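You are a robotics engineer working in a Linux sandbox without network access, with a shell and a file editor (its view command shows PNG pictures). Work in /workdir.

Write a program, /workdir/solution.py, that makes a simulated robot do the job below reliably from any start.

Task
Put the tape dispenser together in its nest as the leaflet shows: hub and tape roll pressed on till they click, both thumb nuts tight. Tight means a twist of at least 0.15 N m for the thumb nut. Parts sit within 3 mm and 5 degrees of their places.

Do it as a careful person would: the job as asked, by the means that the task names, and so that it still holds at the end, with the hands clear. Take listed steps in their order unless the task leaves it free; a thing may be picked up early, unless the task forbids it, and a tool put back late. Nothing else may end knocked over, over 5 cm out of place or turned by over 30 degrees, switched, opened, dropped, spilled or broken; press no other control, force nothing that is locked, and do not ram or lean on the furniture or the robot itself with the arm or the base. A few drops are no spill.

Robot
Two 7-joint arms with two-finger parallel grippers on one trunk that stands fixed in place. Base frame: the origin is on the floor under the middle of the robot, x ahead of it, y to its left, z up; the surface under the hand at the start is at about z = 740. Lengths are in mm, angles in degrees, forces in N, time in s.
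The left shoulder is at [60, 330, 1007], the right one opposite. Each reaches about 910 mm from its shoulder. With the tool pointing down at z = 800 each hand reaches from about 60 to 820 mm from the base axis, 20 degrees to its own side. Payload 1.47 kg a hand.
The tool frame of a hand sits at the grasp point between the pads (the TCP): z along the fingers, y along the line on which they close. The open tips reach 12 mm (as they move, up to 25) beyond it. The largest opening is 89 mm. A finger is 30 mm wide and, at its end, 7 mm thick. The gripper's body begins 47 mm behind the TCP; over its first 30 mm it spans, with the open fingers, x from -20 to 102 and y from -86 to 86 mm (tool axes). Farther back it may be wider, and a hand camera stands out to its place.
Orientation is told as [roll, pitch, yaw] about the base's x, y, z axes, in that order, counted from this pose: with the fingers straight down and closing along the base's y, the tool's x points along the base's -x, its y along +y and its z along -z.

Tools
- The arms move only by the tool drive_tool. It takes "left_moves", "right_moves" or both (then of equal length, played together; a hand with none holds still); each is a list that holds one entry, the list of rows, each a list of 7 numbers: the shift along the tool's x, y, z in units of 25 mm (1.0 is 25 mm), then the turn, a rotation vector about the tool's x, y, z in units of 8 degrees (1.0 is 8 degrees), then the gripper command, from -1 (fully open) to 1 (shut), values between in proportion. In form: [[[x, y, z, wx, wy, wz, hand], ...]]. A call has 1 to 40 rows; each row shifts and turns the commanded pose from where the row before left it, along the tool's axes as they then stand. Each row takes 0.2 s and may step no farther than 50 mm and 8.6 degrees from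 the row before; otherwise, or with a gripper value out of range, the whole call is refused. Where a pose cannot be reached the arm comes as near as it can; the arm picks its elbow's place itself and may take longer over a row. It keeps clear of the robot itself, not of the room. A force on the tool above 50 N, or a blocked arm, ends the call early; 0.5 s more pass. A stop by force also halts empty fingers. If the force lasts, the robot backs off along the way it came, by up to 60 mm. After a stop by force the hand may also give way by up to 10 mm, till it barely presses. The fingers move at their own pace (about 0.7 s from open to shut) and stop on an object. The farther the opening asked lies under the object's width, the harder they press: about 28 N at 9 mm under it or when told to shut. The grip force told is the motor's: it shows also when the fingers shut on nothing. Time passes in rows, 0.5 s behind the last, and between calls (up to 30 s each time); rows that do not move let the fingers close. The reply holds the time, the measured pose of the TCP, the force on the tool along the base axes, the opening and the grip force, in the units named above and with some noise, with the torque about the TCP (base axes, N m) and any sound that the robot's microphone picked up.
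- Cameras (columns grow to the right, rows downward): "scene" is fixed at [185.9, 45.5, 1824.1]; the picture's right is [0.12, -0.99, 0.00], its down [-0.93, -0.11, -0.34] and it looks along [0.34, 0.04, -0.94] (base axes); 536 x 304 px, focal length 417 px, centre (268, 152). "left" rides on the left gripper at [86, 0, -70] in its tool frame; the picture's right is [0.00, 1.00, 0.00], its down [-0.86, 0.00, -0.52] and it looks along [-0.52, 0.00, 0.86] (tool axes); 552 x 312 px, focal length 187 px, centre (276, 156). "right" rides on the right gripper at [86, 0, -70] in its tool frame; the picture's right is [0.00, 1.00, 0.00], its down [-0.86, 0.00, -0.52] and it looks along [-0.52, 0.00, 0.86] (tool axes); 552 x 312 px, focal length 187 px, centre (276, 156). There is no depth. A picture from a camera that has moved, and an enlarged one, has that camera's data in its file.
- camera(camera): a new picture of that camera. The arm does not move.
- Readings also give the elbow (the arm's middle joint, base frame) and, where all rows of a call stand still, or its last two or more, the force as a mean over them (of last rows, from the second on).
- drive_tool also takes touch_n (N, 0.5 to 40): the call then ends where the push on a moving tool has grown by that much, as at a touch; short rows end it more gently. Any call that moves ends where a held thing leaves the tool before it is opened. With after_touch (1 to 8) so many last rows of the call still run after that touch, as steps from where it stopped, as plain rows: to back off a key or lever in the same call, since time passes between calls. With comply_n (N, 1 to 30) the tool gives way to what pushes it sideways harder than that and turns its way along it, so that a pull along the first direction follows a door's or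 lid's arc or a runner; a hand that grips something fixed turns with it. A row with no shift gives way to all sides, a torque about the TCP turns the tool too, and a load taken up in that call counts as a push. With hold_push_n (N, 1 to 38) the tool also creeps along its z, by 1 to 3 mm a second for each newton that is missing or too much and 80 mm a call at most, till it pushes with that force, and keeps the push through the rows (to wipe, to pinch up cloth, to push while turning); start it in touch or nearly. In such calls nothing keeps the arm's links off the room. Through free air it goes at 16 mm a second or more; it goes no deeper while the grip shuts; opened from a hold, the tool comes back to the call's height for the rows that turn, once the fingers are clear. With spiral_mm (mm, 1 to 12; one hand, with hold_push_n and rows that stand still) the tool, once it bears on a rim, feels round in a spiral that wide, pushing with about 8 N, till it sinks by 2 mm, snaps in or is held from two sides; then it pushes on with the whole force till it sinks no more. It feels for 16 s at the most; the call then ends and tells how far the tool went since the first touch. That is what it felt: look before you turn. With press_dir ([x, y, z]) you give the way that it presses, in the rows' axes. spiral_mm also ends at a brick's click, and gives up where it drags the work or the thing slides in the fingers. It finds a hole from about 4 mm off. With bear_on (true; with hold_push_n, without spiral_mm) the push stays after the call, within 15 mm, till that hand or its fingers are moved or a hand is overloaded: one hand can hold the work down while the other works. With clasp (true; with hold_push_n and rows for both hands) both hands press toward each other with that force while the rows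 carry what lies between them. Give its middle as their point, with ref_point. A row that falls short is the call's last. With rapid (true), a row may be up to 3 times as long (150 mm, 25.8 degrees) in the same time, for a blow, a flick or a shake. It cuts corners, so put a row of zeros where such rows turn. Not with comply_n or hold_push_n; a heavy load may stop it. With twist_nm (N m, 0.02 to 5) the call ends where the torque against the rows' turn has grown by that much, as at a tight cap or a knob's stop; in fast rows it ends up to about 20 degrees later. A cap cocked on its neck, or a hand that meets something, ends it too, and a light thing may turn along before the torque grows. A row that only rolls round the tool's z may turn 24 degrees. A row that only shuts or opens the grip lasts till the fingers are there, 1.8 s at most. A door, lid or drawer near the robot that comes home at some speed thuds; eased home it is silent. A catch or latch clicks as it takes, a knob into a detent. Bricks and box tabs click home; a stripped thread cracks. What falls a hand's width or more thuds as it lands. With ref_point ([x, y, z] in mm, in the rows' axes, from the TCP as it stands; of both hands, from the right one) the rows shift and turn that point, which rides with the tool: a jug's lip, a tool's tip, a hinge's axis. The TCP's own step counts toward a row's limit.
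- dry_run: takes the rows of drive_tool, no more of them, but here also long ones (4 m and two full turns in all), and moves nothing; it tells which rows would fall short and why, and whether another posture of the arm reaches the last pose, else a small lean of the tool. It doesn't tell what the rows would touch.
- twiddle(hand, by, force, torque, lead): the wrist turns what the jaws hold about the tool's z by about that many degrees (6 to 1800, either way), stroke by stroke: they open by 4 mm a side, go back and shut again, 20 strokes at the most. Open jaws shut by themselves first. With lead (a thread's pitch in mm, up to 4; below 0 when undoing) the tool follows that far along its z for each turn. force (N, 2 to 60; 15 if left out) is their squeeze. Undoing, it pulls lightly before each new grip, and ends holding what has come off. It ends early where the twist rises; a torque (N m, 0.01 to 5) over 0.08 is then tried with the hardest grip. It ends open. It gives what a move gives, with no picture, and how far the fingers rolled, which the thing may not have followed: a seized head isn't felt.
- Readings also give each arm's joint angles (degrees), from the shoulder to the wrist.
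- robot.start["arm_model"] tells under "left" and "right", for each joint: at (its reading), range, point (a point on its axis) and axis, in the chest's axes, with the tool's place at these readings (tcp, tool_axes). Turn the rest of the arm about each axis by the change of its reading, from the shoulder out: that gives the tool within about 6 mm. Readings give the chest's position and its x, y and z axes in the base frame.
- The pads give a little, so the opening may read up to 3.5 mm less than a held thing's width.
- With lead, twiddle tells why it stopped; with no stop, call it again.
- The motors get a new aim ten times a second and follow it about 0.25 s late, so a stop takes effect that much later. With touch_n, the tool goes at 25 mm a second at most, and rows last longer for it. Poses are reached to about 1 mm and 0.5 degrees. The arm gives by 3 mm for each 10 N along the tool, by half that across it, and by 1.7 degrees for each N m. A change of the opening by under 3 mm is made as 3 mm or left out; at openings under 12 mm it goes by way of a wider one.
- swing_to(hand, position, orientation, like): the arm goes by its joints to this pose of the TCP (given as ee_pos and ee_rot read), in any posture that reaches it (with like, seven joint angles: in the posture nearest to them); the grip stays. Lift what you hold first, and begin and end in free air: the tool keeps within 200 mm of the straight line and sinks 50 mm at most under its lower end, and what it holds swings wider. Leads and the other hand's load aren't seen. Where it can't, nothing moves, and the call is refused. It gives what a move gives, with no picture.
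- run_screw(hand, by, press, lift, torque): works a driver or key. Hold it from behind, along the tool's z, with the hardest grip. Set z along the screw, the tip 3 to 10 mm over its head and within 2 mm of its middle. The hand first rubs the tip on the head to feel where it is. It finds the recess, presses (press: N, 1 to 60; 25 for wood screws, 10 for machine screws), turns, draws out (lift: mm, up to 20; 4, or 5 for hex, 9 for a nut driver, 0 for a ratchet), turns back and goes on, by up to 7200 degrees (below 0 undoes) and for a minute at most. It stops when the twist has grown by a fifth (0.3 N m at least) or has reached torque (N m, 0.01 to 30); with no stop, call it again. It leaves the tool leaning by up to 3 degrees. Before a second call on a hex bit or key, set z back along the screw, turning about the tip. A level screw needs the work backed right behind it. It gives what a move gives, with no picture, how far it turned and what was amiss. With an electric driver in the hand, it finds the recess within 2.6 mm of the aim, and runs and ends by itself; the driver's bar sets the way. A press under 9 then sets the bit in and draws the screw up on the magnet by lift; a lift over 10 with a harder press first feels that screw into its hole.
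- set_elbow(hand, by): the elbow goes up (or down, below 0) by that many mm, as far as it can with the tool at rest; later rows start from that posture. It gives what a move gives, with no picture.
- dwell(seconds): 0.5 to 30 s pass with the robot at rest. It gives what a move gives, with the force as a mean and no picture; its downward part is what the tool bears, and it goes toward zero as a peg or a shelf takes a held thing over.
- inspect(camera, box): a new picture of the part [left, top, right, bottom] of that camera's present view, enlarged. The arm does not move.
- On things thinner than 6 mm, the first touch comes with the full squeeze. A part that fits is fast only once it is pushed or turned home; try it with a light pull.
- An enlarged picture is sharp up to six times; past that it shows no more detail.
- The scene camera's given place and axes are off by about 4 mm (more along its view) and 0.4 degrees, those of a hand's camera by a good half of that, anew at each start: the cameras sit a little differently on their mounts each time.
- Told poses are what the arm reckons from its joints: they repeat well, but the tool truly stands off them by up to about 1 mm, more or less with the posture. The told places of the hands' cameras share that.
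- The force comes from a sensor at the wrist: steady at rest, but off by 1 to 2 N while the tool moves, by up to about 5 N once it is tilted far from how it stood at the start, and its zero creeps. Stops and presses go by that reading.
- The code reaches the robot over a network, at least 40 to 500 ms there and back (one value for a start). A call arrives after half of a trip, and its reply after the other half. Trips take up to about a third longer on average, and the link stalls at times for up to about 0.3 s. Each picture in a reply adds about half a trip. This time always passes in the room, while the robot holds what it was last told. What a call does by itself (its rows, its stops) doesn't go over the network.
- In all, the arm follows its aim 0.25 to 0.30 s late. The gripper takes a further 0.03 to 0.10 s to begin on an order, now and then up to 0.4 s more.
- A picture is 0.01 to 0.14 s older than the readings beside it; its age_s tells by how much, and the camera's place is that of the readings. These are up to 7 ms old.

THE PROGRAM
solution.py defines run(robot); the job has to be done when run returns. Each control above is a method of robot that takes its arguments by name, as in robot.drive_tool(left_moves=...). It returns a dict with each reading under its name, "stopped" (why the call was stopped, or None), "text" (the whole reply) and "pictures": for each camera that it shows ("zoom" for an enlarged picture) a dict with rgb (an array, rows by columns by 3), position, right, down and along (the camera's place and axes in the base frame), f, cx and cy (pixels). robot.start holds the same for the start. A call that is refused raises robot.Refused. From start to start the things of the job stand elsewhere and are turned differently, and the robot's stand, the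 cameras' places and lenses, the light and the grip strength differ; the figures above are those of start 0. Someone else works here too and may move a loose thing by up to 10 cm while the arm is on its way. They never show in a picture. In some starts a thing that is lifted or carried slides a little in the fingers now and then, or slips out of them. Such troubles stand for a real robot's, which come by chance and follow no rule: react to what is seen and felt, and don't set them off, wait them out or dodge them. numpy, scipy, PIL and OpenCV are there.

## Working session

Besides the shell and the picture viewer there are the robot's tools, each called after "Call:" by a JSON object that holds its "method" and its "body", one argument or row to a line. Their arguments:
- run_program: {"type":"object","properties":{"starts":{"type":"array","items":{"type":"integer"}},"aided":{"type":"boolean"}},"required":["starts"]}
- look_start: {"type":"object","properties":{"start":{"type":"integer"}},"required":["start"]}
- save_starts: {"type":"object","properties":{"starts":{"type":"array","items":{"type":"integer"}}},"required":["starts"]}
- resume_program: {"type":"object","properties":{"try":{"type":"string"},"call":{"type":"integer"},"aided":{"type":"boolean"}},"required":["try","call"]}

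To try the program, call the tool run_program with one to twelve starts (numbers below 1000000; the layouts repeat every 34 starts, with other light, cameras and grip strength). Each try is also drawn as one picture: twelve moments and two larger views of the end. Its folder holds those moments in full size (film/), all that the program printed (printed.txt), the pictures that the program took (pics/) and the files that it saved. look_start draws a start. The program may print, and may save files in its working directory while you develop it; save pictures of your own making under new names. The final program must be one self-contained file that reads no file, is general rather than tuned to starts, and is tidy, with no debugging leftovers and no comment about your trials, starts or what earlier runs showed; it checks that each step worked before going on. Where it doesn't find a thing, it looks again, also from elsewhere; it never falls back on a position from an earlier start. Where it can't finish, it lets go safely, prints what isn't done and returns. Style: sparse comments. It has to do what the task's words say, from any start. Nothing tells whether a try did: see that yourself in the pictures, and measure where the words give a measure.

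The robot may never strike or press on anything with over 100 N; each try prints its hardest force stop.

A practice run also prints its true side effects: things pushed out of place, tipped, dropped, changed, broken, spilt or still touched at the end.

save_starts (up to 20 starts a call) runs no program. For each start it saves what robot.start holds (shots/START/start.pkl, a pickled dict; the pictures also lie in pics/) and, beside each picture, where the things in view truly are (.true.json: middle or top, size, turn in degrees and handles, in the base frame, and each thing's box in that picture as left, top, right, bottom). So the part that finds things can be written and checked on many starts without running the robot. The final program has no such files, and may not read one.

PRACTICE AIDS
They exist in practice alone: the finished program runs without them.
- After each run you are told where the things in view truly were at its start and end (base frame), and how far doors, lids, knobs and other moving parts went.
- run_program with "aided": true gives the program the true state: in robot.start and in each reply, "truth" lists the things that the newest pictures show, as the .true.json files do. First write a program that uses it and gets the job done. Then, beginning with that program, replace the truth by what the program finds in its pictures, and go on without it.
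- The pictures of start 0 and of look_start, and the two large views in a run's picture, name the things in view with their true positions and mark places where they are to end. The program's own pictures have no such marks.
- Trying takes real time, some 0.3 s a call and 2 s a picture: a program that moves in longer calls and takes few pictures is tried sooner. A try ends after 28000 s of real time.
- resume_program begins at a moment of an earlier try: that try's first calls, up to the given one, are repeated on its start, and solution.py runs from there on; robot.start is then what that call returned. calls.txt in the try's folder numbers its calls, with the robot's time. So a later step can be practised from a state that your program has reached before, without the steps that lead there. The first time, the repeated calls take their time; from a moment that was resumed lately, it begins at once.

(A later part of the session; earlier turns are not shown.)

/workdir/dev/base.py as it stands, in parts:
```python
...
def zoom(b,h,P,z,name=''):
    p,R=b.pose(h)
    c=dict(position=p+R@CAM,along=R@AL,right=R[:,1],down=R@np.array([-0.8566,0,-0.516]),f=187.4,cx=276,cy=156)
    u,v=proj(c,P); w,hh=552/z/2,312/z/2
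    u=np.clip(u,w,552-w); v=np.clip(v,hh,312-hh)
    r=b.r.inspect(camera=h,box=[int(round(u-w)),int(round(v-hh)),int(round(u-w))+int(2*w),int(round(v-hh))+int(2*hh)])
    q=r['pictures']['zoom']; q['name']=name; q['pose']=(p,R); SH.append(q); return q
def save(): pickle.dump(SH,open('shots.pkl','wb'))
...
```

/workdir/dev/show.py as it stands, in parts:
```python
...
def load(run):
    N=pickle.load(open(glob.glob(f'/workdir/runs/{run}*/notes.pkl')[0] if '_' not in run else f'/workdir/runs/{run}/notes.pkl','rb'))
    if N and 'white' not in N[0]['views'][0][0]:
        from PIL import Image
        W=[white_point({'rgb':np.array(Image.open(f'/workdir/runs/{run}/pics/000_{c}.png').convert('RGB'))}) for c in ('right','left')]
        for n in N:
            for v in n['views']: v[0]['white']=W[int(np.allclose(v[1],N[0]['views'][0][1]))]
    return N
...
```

```bash
cd /workdir; for r in 098 101 089 049 073 064; do echo "== $r"; awk '/^def _run/{f=1} f' runs/${r}_start180/solution.py | tail -n 5 | cut -c1-150; echo '--'; cut -c1-330 runs/${r}_start180/printed.txt | tr '\n' ' ' | cut -c1-750; echo; done; cat dev/tail_noplate.py | head -20 | cut -c1-150; cut -c1-500 runs/061_start176/printed.txt
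```

```text
== 098
    def snap(): L.look(np.array([(557, 93, 817.)]))
    run_down(R, A, 45, 0)
    side_cam(L, (557, 93, 812), 290, 260); snap()
    run_down(R, A, 45, 1980); snap()
    turn_by(1, 90); snap(); turn_by(4, 10); snap(); turn_by(4, 8); snap(); turn_by(6, 6); turn_by(3, 6); snap()
--
2070(0,-54):0 2080(0,-54):1 2090(0,-54):0 2100(0,-54):1 2110(0,-54):1 2118(0,-54):0 2126(0,-54):1 2134(0,-54):4 2142(0,-54):6 2148(0,-54):10 2154(0,-54):15 2159(0,-54):18 2162(0,-54):32 2162(0,-54):25 2162(0,-54):20 2161(0,-54):20 2161(0,-54):10 2162(0,-54):29 

== 101
    def snap(): L.look(np.array([(557, 93, 817.)]))
    run_down(R, A, 18, 0)
    side_cam(L, (557, 93, 812), 290, 260); snap()
    run_down(R, A, 18, 1980, 58); snap()
    turn_by(1, 45); turn_by(1, 45); snap(); turn_by(4, 10); snap(); turn_by(4, 8); snap(); turn_by(6, 6); turn_by(3, 6); snap()
--
2026(1,16):-1 2070(1,16):-1 2080(1,16):1 2090(1,16):2 2100(1,16):0 2110(1,16):0 2118(1,16):-1 2126(1,16):0 2134(1,16):0 2142(2,16):-1 2148(2,16):1 2154(2,16):2 2160(2,16):0 2166(2,16):-1 2171(2,15):22 2171(2,15):16 2171(2,15):19 2171(2,15):12 2171(2,15):26 

== 089
        shove(m)
        job.sight_seat(B, R); B.pose = job.seat(B); job.plate.pose = job.seat(job.plate)
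        at(R, B, 65, s)
        turn_by(1, 2090 - st['s']); turn_by(6, 12); turn_by(5, 12)
        turn_by(1, -110); turn_by(1, 1990 - st['s']); s = st['s']
--
(0, 2, 0) [ 0.3 -2.3  0.4] d0/8 s1/36;  2089(1,16):-1 2101(2,16):-2 2113(2,16):0 2125(3,16):0 2137(3,16):1 2149(4,16):-1 2161(4,16):0 2173(4,16):1 2185(4,16):0 2197(3,16):0 2209(3,16):-2 2221(4,16):2 2112(4,16):3 1990(3,16):2 (0, -2, 0) [-0.2  1.2  0.5] d0/8 s1/36;  2090(1,16):1 2102(2,16):-1 2114(2,16):0 2126(3,16):-1 2138(3,16):-2 2150(3,16):-3 2162(4,16):-1 2174(4,16):1 2186(4,16):-2 2198(3,16):-1 2210(3,16):-1 2222(4,16):2 2112(4,16):4 1990(2,16):3 (2, 0, 0) [-3.6  0.1  1.5] d0/9 s0/36;  2089(1,16):-1 2102(2,16):-2 2114(2,16):-2 2125(3,16):-3 2137(3,16):0 2149(3,16):-2 2161(3,16):-1 2173(4,16):0 2185(4,16):1 2197(3,16):-1 2209(3,16):4 2221(4,16):3 2112(4,16):3 1989(3,16):4 (-2, 0, 0) [ 0.7 -0.3 -0.9] d0/8 s1/36;  2090(1,16):0 2103(2,16)

== 049
--
(2,16,8,24)0 grip 27.7 21.0 [{'name': 'side plate', 'centre': [594.0, 81.0, 816.0], 'size': [64.0, 91.0, 13.0], 'yaw': -90.0, 'tilt': 2, 'foot_top_z': [808.0, 824.0]}] (2,15,7,23)80 0.03 87:0 (2,15,7,24)95:3 103:4 111:4 119:5 (2,16,7,24)127:8 135:7 (3,16,7,24)143:10 151:12 (3,16,7,25)159:12 167:13 (3,16,6,25)174:18 180:11 (3,16,7,24)188:-2 (3,15,6,24)196:1 [-3.8, -1.2, 0.7] (4,15,5,25)203:17 208:22 211:20 212:15 213:11 215:20 219:19 (4,15,5,26)222:18 225:18 226:15 227:18 230:25 (5,15,5,26)233:22 234:20 235:14 [-0.2, -0.2, -0.4] 236:20 238:23 240:21 241:17 241:17 243:23 245:24 247:21 247:16 248:24 250:25 251:23 252:17 252:19 254:27 [0.5, -2.3, -0.1] 254:24 255:18 255:20 257:26 (4,15,6,25)260:10 266:9 (4,15,5,25)271:3 (4,15,5,26)272:0 (5,15,5

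== 073
        a.move(grasp); job.let_go(a, 8)
        job.travel(arm, job.aloft(first)); arm.asked_gap = 29; arm.settle(raised(first, 16)); arm.feel(-16 * UP)
    turn_by(1, 120); turn_by(4, 8)
    lift(3)
    turn_by(8, 6)
--
119(2,15):-1 127(3,15):2 135(3,15):4 143(2,15):0 151(2,15):1 lift 1 [ 0.5 -0.8 -1.5] [('disp', 0, 789.0), ('side', 2, 816.0)] lift 2 [ 0.3 -0.6 -1.3] [('disp', 0, 790.0), ('side', 2, 817.0)] lift 3 [ 0.1 -0.5 -3.6] [('disp', 0, 791.0), ('side', 2, 818.0)] 156(3,15):7 162(3,15):7 168(2,15):3 174(2,15):3 180(2,15):8 186(2,15):6 192(2,15):7 198(2,15):9 

== 064
        arm.play([arm.aim] * 5, hold_push_n=f, bear_on=True)
        print(f, arm.force, (arm.tool[2, 3] - T[2, 3]).round(1), truth(), arm.heard)
    arm.withdraw(30 * UP); print(truth())
    arm.jaws(29); arm.move(raised(first, 30)); arm.settle(raised(first, 12)); arm.feel(-12 * UP)
    turn_by(8, 8)
--
119(2,16):-1 149(3,16):-2 179(3,16):-1 209(3,16):-2 5 [-0.4 -0.4  5.4] 1.3 209(2,15)  15 [-3.8 -3.2 15.3] 1.1 209(1,16)  209(3,16) 217(3,16):-1 225(3,16):-2 233(4,16):0 241(4,17):1 249(4,17):4 257(4,17):3 265(4,17):4 273(4,17):6 


def _run(robot):
    job = Job(robot); job.begin()
    job.seated = lambda: True
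    play = Arm.play; st = {}
    def play2(self, poses, **k):
        if 'twist_nm' in k and 'y' not in st:
            t = robot.camera(camera=self.side).get('truth') or []
            n = min((x for x in t if x['name'] == 'thumb nut'), key=lambda x: np.hypot(*(x['centre'][:2] - self.tool[:2, 3])))
            st.update(y=n['yaw'], s=0, z=None); print('yaw0', n['yaw'], end=' ')
        r = play(self, poses, **k)
        if 'twist_nm' in k:
            t = robot.camera(camera=self.side).get('truth') or []
            n = min((x for x in t if x['name'] == 'thumb nut'), key=lambda x: np.hypot(*(x['centre'][:2] - self.tool[:2, 3])))
            d = (st['y'] - n['yaw'] + 90) % 360 - 90; st['s'] += d; st['y'] = n['yaw']
            if n['centre'][2] != st['z'] or not r: print('%d-%d:%d%s' % (st['s'] - d, st['s'], n['centre'][2] - 800, '' if r else '!'), end=' ')
            st['z'] = n['centre'][2]
        return r
    Arm.play = play2
    global THREAD
yaw0 39.0 0-144:24 287-432:23 576-720:22 1008-1152:21 1296-1440:20 1728-1872:19 2016-2152:19! 2152-2157:19! 2157-2160:18! 2160-2159:18! 2159-2159:18! 2159-2160:18! yaw1 39.0
yaw0 -78.0 0-144:24 431-575:23 719-864:22 1152-1296:21 1440-1584:20 1872-2016:19 2016-2151:19! 2151-2155:19! 2161-2159:19! yaw1 -77.0
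```

```bash
cd /workdir/dev; python - <<'E'
import glob,numpy as np
from PIL import Image
rows=[]
for r in ('098','101'):
    fs=sorted(glob.glob(f'/workdir/runs/{r}*/pics/*zoom.png'))[-5:]; print([f[-12:-9] for f in fs])
    rows.append(np.hstack([np.array(Image.open(f).convert('RGB')) for f in (fs[0],fs[-1])]))
Image.fromarray(np.vstack(rows)).save('a.png')
E
```

```text
['419', '426', '443', '459', '494']
['546', '559', '576', '592', '627']
```

View /workdir/dev/a.png

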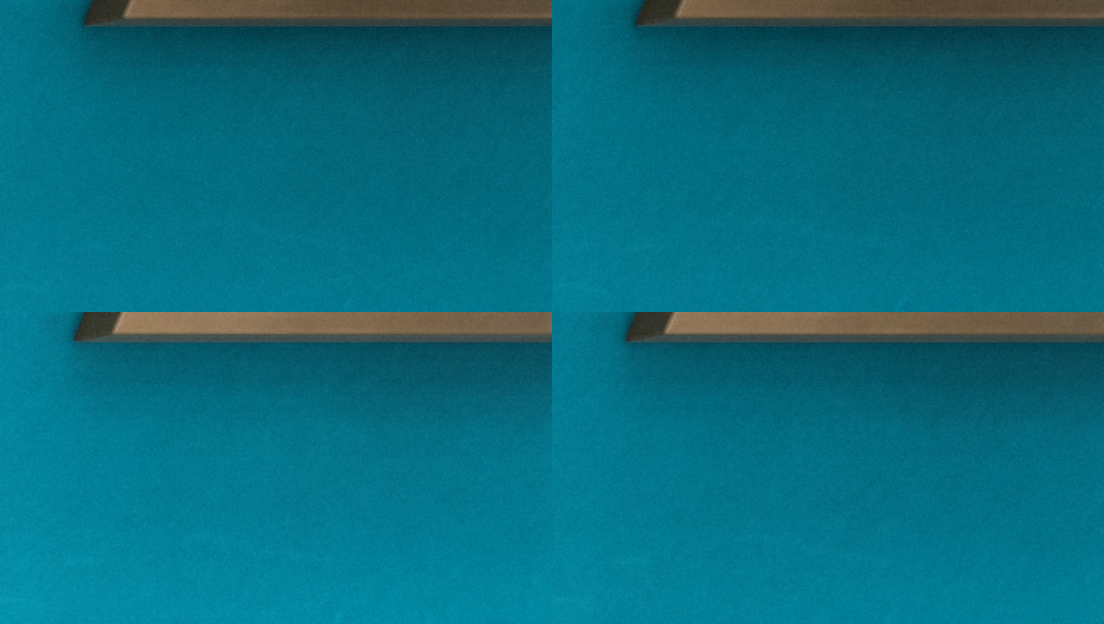

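```bash
cd /workdir/dev; python - <<'E'
import glob,numpy as np
from PIL import Image
rows=[]
fs=sorted(glob.glob(f'/workdir/runs/086*/pics/*zoom.png'))
Image.fromarray(np.hstack([np.array(Image.open(f).convert('RGB')) for f in (fs[0],fs[-1])])).save('a.png')
E
```

```text
(no output)
```

View /workdir/dev/a.png

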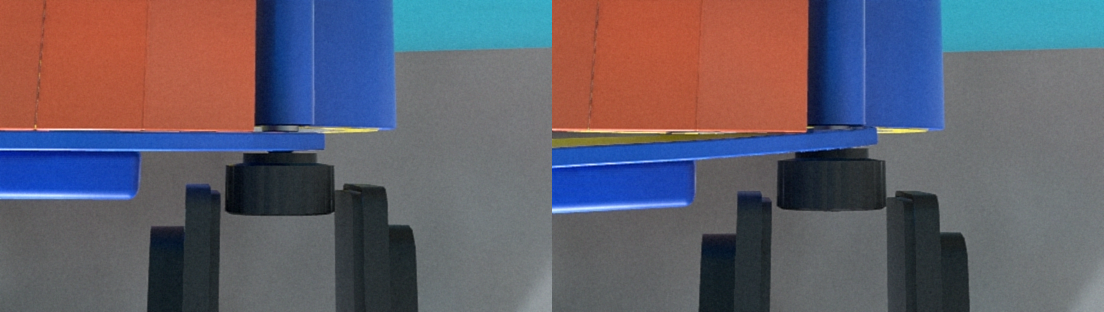

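```bash
cd /workdir/dev; python - <<'E'
import glob,numpy as np,json
from PIL import Image
def edge(c,lo,hi):
    p=c[lo:hi]; a,b=p[:3].mean(),p[-3:].mean(); return lo+((p-b)/(a-b)).sum()
for r,ths in (('086',[1900,1990,2020,2049,2079,2109,2139,2169,2199,2229,2259,2286]),('090',[1990,2250,2180,2110,2137,2164,2192,2219,2246])):
  for f,th in zip(sorted(glob.glob(f'/workdir/runs/{r}*/pics/*zoom.png')),ths):
    im=np.array(Image.open(f).convert('RGB')).astype(float); k=260/json.load(open(f[:-3]+'json'))['f']/1.15
    g=im.mean(2); col=g[:,265:295].mean(1); i=195+np.argmax(np.diff(col[195:235]))
    top=edge(col,i-5,i+7); l=edge(g[:,235:250].mean(1),i-5,i+7); rr=edge(g[:,310:325].mean(1),i-5,i+7)
    print(r,th,'z %.2f'%((top-214)*k),'minus pitch %.2f'%((top-214)*k+(th-1900)/360),'tilt %.1f'%np.degrees((rr-l)/75),end=' | ')
  print()
E
```

```text
086 1900 z 0.42 minus pitch 0.42 tilt 0.7 | 086 1990 z 0.33 minus pitch 0.58 tilt 0.0 | 086 2020 z 0.20 minus pitch 0.53 tilt 0.2 | 086 2049 z 0.08 minus pitch 0.49 tilt 0.2 | 086 2079 z -0.06 minus pitch 0.43 tilt 0.4 | 086 2109 z -0.03 minus pitch 0.55 tilt 0.2 | 086 2139 z -0.20 minus pitch 0.46 tilt 0.3 | 086 2169 z -0.33 minus pitch 0.42 tilt 0.4 | 086 2199 z -0.36 minus pitch 0.47 tilt 0.4 | 086 2229 z -0.50 minus pitch 0.41 tilt 0.3 | 086 2259 z -0.58 minus pitch 0.42 tilt 0.1 | 086 2286 z -0.63 minus pitch 0.44 tilt 0.1 | 
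090 1990 z 0.31 minus pitch 0.56 tilt 0.1 | 090 2250 z -0.80 minus pitch 0.17 tilt 0.1 | 090 2180 z -0.50 minus pitch 0.28 tilt -0.1 | 090 2110 z -0.36 minus pitch 0.22 tilt -0.0 | 090 2137 z -0.44 minus pitch 0.22 tilt 0.1 | 090 2164 z -0.51 minus pitch 0.22 tilt 0.0 | 090 2192 z -0.67 minus pitch 0.14 tilt -0.1 | 090 2219 z -0.76 minus pitch 0.12 tilt -0.0 | 090 2246 z -0.85 minus pitch 0.12 tilt 0.1 | 
```

```bash
cd /workdir; ls; cat final.sh; cat build.sh; wc -l src/* /tmp/src_112/*; diff -u /tmp/src_112/e_job.py src/e_job.py; diff -u /tmp/src_112/d_arm.py src/d_arm.py
```

```text
__pycache__
build.sh
dev
final.sh
pics
runs
shots
solution.py
src
start0
#!/bin/sh
cd /workdir && cat src/[a-y]_*.py | grep -vE '^\s+note\(' > ${1:-solution.py} && python -m py_compile ${1:-solution.py} && awk 'length>120{print "long",NR}' ${1:-solution.py} && wc -l ${1:-solution.py}
#!/bin/sh
cd /workdir && cat src/[a-z]_*.py > solution.py && python -c "import solution"
   192 src/a_geo.py
   107 src/b_parts.py
   318 src/c_vision.py
   229 src/d_arm.py
   816 src/e_job.py
    49 src/z_dev.py
   192 /tmp/src_112/a_geo.py
   107 /tmp/src_112/b_parts.py
   318 /tmp/src_112/c_vision.py
   218 /tmp/src_112/d_arm.py
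   792 /tmp/src_112/e_job.py
    49 /tmp/src_112/z_dev.py
  3387 total
--- /tmp/src_112/e_job.py	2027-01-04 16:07:24.340183349 +0000
+++ src/e_job.py	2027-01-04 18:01:04.851814355 +0000
@@ -608,10 +608,13 @@
         def thread_left():
             return max(THREAD - nut.turned / 360, 0)
 
-        def twist(angle, step, torque):
+        def twist(angle, step, torque, push=0):
             """One stroke. Tells whether it met that torque."""
             nonlocal first
             unloaded = arm.force
+            if push:
+                arm.bear(push)
+                note("bear", arm.tool[:3, 3] - first[:3, 3], arm.force - unloaded)
             arm.jaws(0)
             free = arm.play([arm.aim @ flat_pose(0, 0, a / 360, a) for a in steps(0, angle, step)], twist_nm=torque)
             angle = turn_vector(first[:3, :3].T @ arm.tool[:3, :3])[2]
@@ -619,11 +622,25 @@
             note("stroke", nut.turned, angle, free, arm.force - unloaded, arm.gap, arm.heard)
             if abs(arm.gap - grip.width) > 3 or not (free or "torque" in arm.stopped):
                 raise Trouble("the thumb nut has jumped")
-            first = pose(0.1 * free * np.clip(arm.force - unloaded, -3, 3) * (1, 1, 0)) @ first
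+            if free and not push:
+                first = pose(0.1 * np.clip(arm.force - unloaded, -3, 3) * (1, 1, 0)) @ first
             arm.jaws(gap)
             arm.play([raised(first, thread_left()) @ flat_pose(0, 0, 0, a) for a in steps(angle, 0, 22)])
+            arm.aim = raised(arm.aim, 0.5 * (arm.tool - arm.aim)[2, 3])
             return not free
 
+        def unjam():
+            """The last nut draws the plate askew and jams on it, unless a fingertip holds the plate level."""
+            nonlocal first
+            usual, stalls = first, []
+            first = min((pointing_down(usual[:3, 3], heading(nut.pose[:, 0]) + yaw) for yaw in (82, -98)),
+                        key=lambda T: abs(arm.roll(T)))
+            arm.move(first)
+            while len(stalls) < 20 and stalls[-3:] != [True] * 3:
+                stalls.append(twist(24, 2, 0.3, 9))
+            first = usual
+            arm.move(first)
+
         arm.asked_gap = gap + 2
         arm.settle(raised(first, 20))
         if not arm.feel((thread_left() - 20) * UP):
@@ -631,9 +648,12 @@
         limit, tight = max(nut.turned + 180, (THREAD + 0.5) * 360), False
         while nut.turned < limit and not tight:
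             if twist(stroke, 23 if thread_left() > 1 else 6, 0.12) and twist(30, 2, TIGHT):
+                if nut is self.parts[-1]:
+                    unjam()
                 for _ in range(3):
                     twist(14, 2, 0.35)
                 tight = twist(30, 2, TIGHT)
+        note("first", arm.side, first, keep=(nut, arm, first))
         self.let_go(arm)
         if not (tight and self.seated() and (self.rise(nut) < 2 or thread_left() < 0.5)):
             raise Trouble("the thumb nut does not get tight")
@@ -651,19 +671,23 @@
         return heading((inv(seat) @ T)[:, 0])
 
     def nudge(self, cover, arm, angle, goal, gap=50):
-        """Swings the cover from one angle to another with one pad: inward by its back, outward by its free end."""
-        at, middle, yaw = (45, (56 - gap / 2, 0), 90) if angle > 0 else (22.5, (64.9 - 0.9 * angle, gap / 2), 0)
+        """Swings the cover from one angle to another with one pad: inward by its back, or outward by its free end,
+        low enough not to tip the dispenser."""
+        at, z, middle, yaw = 25, 8, (64.2 - 0.9 * angle, gap / 2), 0
+        if angle > 0:
+            at, z, middle, yaw = 45, 44, (56 - gap / 2, 0), 90
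         eye = pose((*COVER_EYE, 0))
-        hand = inv(eye) @ flat_pose(*COVER_AXIS, 44 + tip_reach(gap), at) @ pointing_down((*middle, 0), yaw)
+        hand = inv(eye) @ flat_pose(*COVER_AXIS, z + tip_reach(gap), at) @ pointing_down((*middle, 0), yaw)
         touch, end = (self.seat(cover) @ eye @ flat_pose(0, 0, 0, a) @ hand for a in (angle, goal))
-        run_up, spin = touch[:3, :3] @ (2.5, 4, 0), flat_pose(0, 0, 0, 180 * (abs(arm.roll(end)) > 90))
+        run_up, spin = touch[:3, :3] @ (3.2, 6.5, 0), flat_pose(0, 0, 0, 180 * (abs(arm.roll(end)) > 90))
         arm.asked_gap = gap
         self.travel(arm, self.aloft(pose(run_up) @ touch @ spin, gap))
-        arm.settle(pose(run_up + 11 * UP) @ touch @ spin)
-        arm.feel(-11 * UP, 6)
+        arm.settle(pose(run_up + (55 - z) * UP) @ touch @ spin)
+        arm.feel((z - 55) * UP, 6)
         note("nudge down", inv(touch @ spin) @ arm.tool, arm.force)
         if arm.tool[2, 3] < touch[2, 3] + 3.5:
-            arm.play(arm.line(arm.aim, touch @ spin, 2) + arm.line(touch @ spin, end @ spin, 1), touch_n=10)
+            way = [arm.aim, touch @ pose((0, 4, 0)) @ spin, touch @ spin, end @ spin]
+            arm.play([T for A, B in zip(way, way[1:]) for T in arm.line(A, B, 1.2)], touch_n=10)
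             note("nudge", inv(end @ spin) @ arm.tool, arm.force)
             arm.withdraw(run_up)
         self.let_go(arm)
--- /tmp/src_112/d_arm.py	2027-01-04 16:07:24.340148069 +0000
+++ src/d_arm.py	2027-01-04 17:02:13.841842820 +0000
@@ -183,15 +183,26 @@
                 break
             self.aim = self.tool
 
+    def steer(self, more, give, **push):
+        """Pushes down by `more` newtons, at `give` mm for each, steering against the way the arm bends."""
+        outward = self.outward(self.tool)
+        shift = 0.2 * self.force * (1, 1, 0) - more * (0.27 * outward + give * UP)
+        T = pose(self.aim[:3, 3] + shift, turn(0.06 * more * np.cross(UP, outward)) @ self.aim[:3, :3])
+        return self.play(self.line(self.aim, T, 1.2) + [T] * 2, **push)
+
+    def bear(self, force):
+        """Brings the fingertips down on what lies close under them, with a light force."""
+        force += self.force[2]
+        if not self.feel(-8 * UP, 3, 1.5):
+            for _ in range(2):
+                self.steer(force - self.force[2], 0.55)
+
     def press(self, done):
-        """Presses down ever harder till `done`, steering against the way the arm bends under the load."""
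-        start, outward = self.aim, self.outward(self.tool)
+        """Presses down ever harder till `done`."""
+        start = self.aim
         for force in (8, 14, 20, 25, 30, 34, 38, 40, 42):
-            more = force - self.force[2]
-            shift = 0.2 * self.force * (1, 1, 0) - more * (0.27 * outward + 0.7 * UP * (force > 38))
-            T = pose(self.aim[:3, 3] + shift, turn(0.06 * more * np.cross(UP, outward)) @ self.aim[:3, :3])
             push = {"hold_push_n": force, "bear_on": True} if force <= 38 else {}
-            if not self.play(self.line(self.aim, T, 1.2) + [T] * 2, **push) or done():
+            if not self.steer(force - self.force[2], 0 if push else 0.7, **push) or done():
                 break
         self.play(self.line(self.aim, raised(start, 0.85 * max(self.force[2], 0)), 6))
         self.aim = start
```

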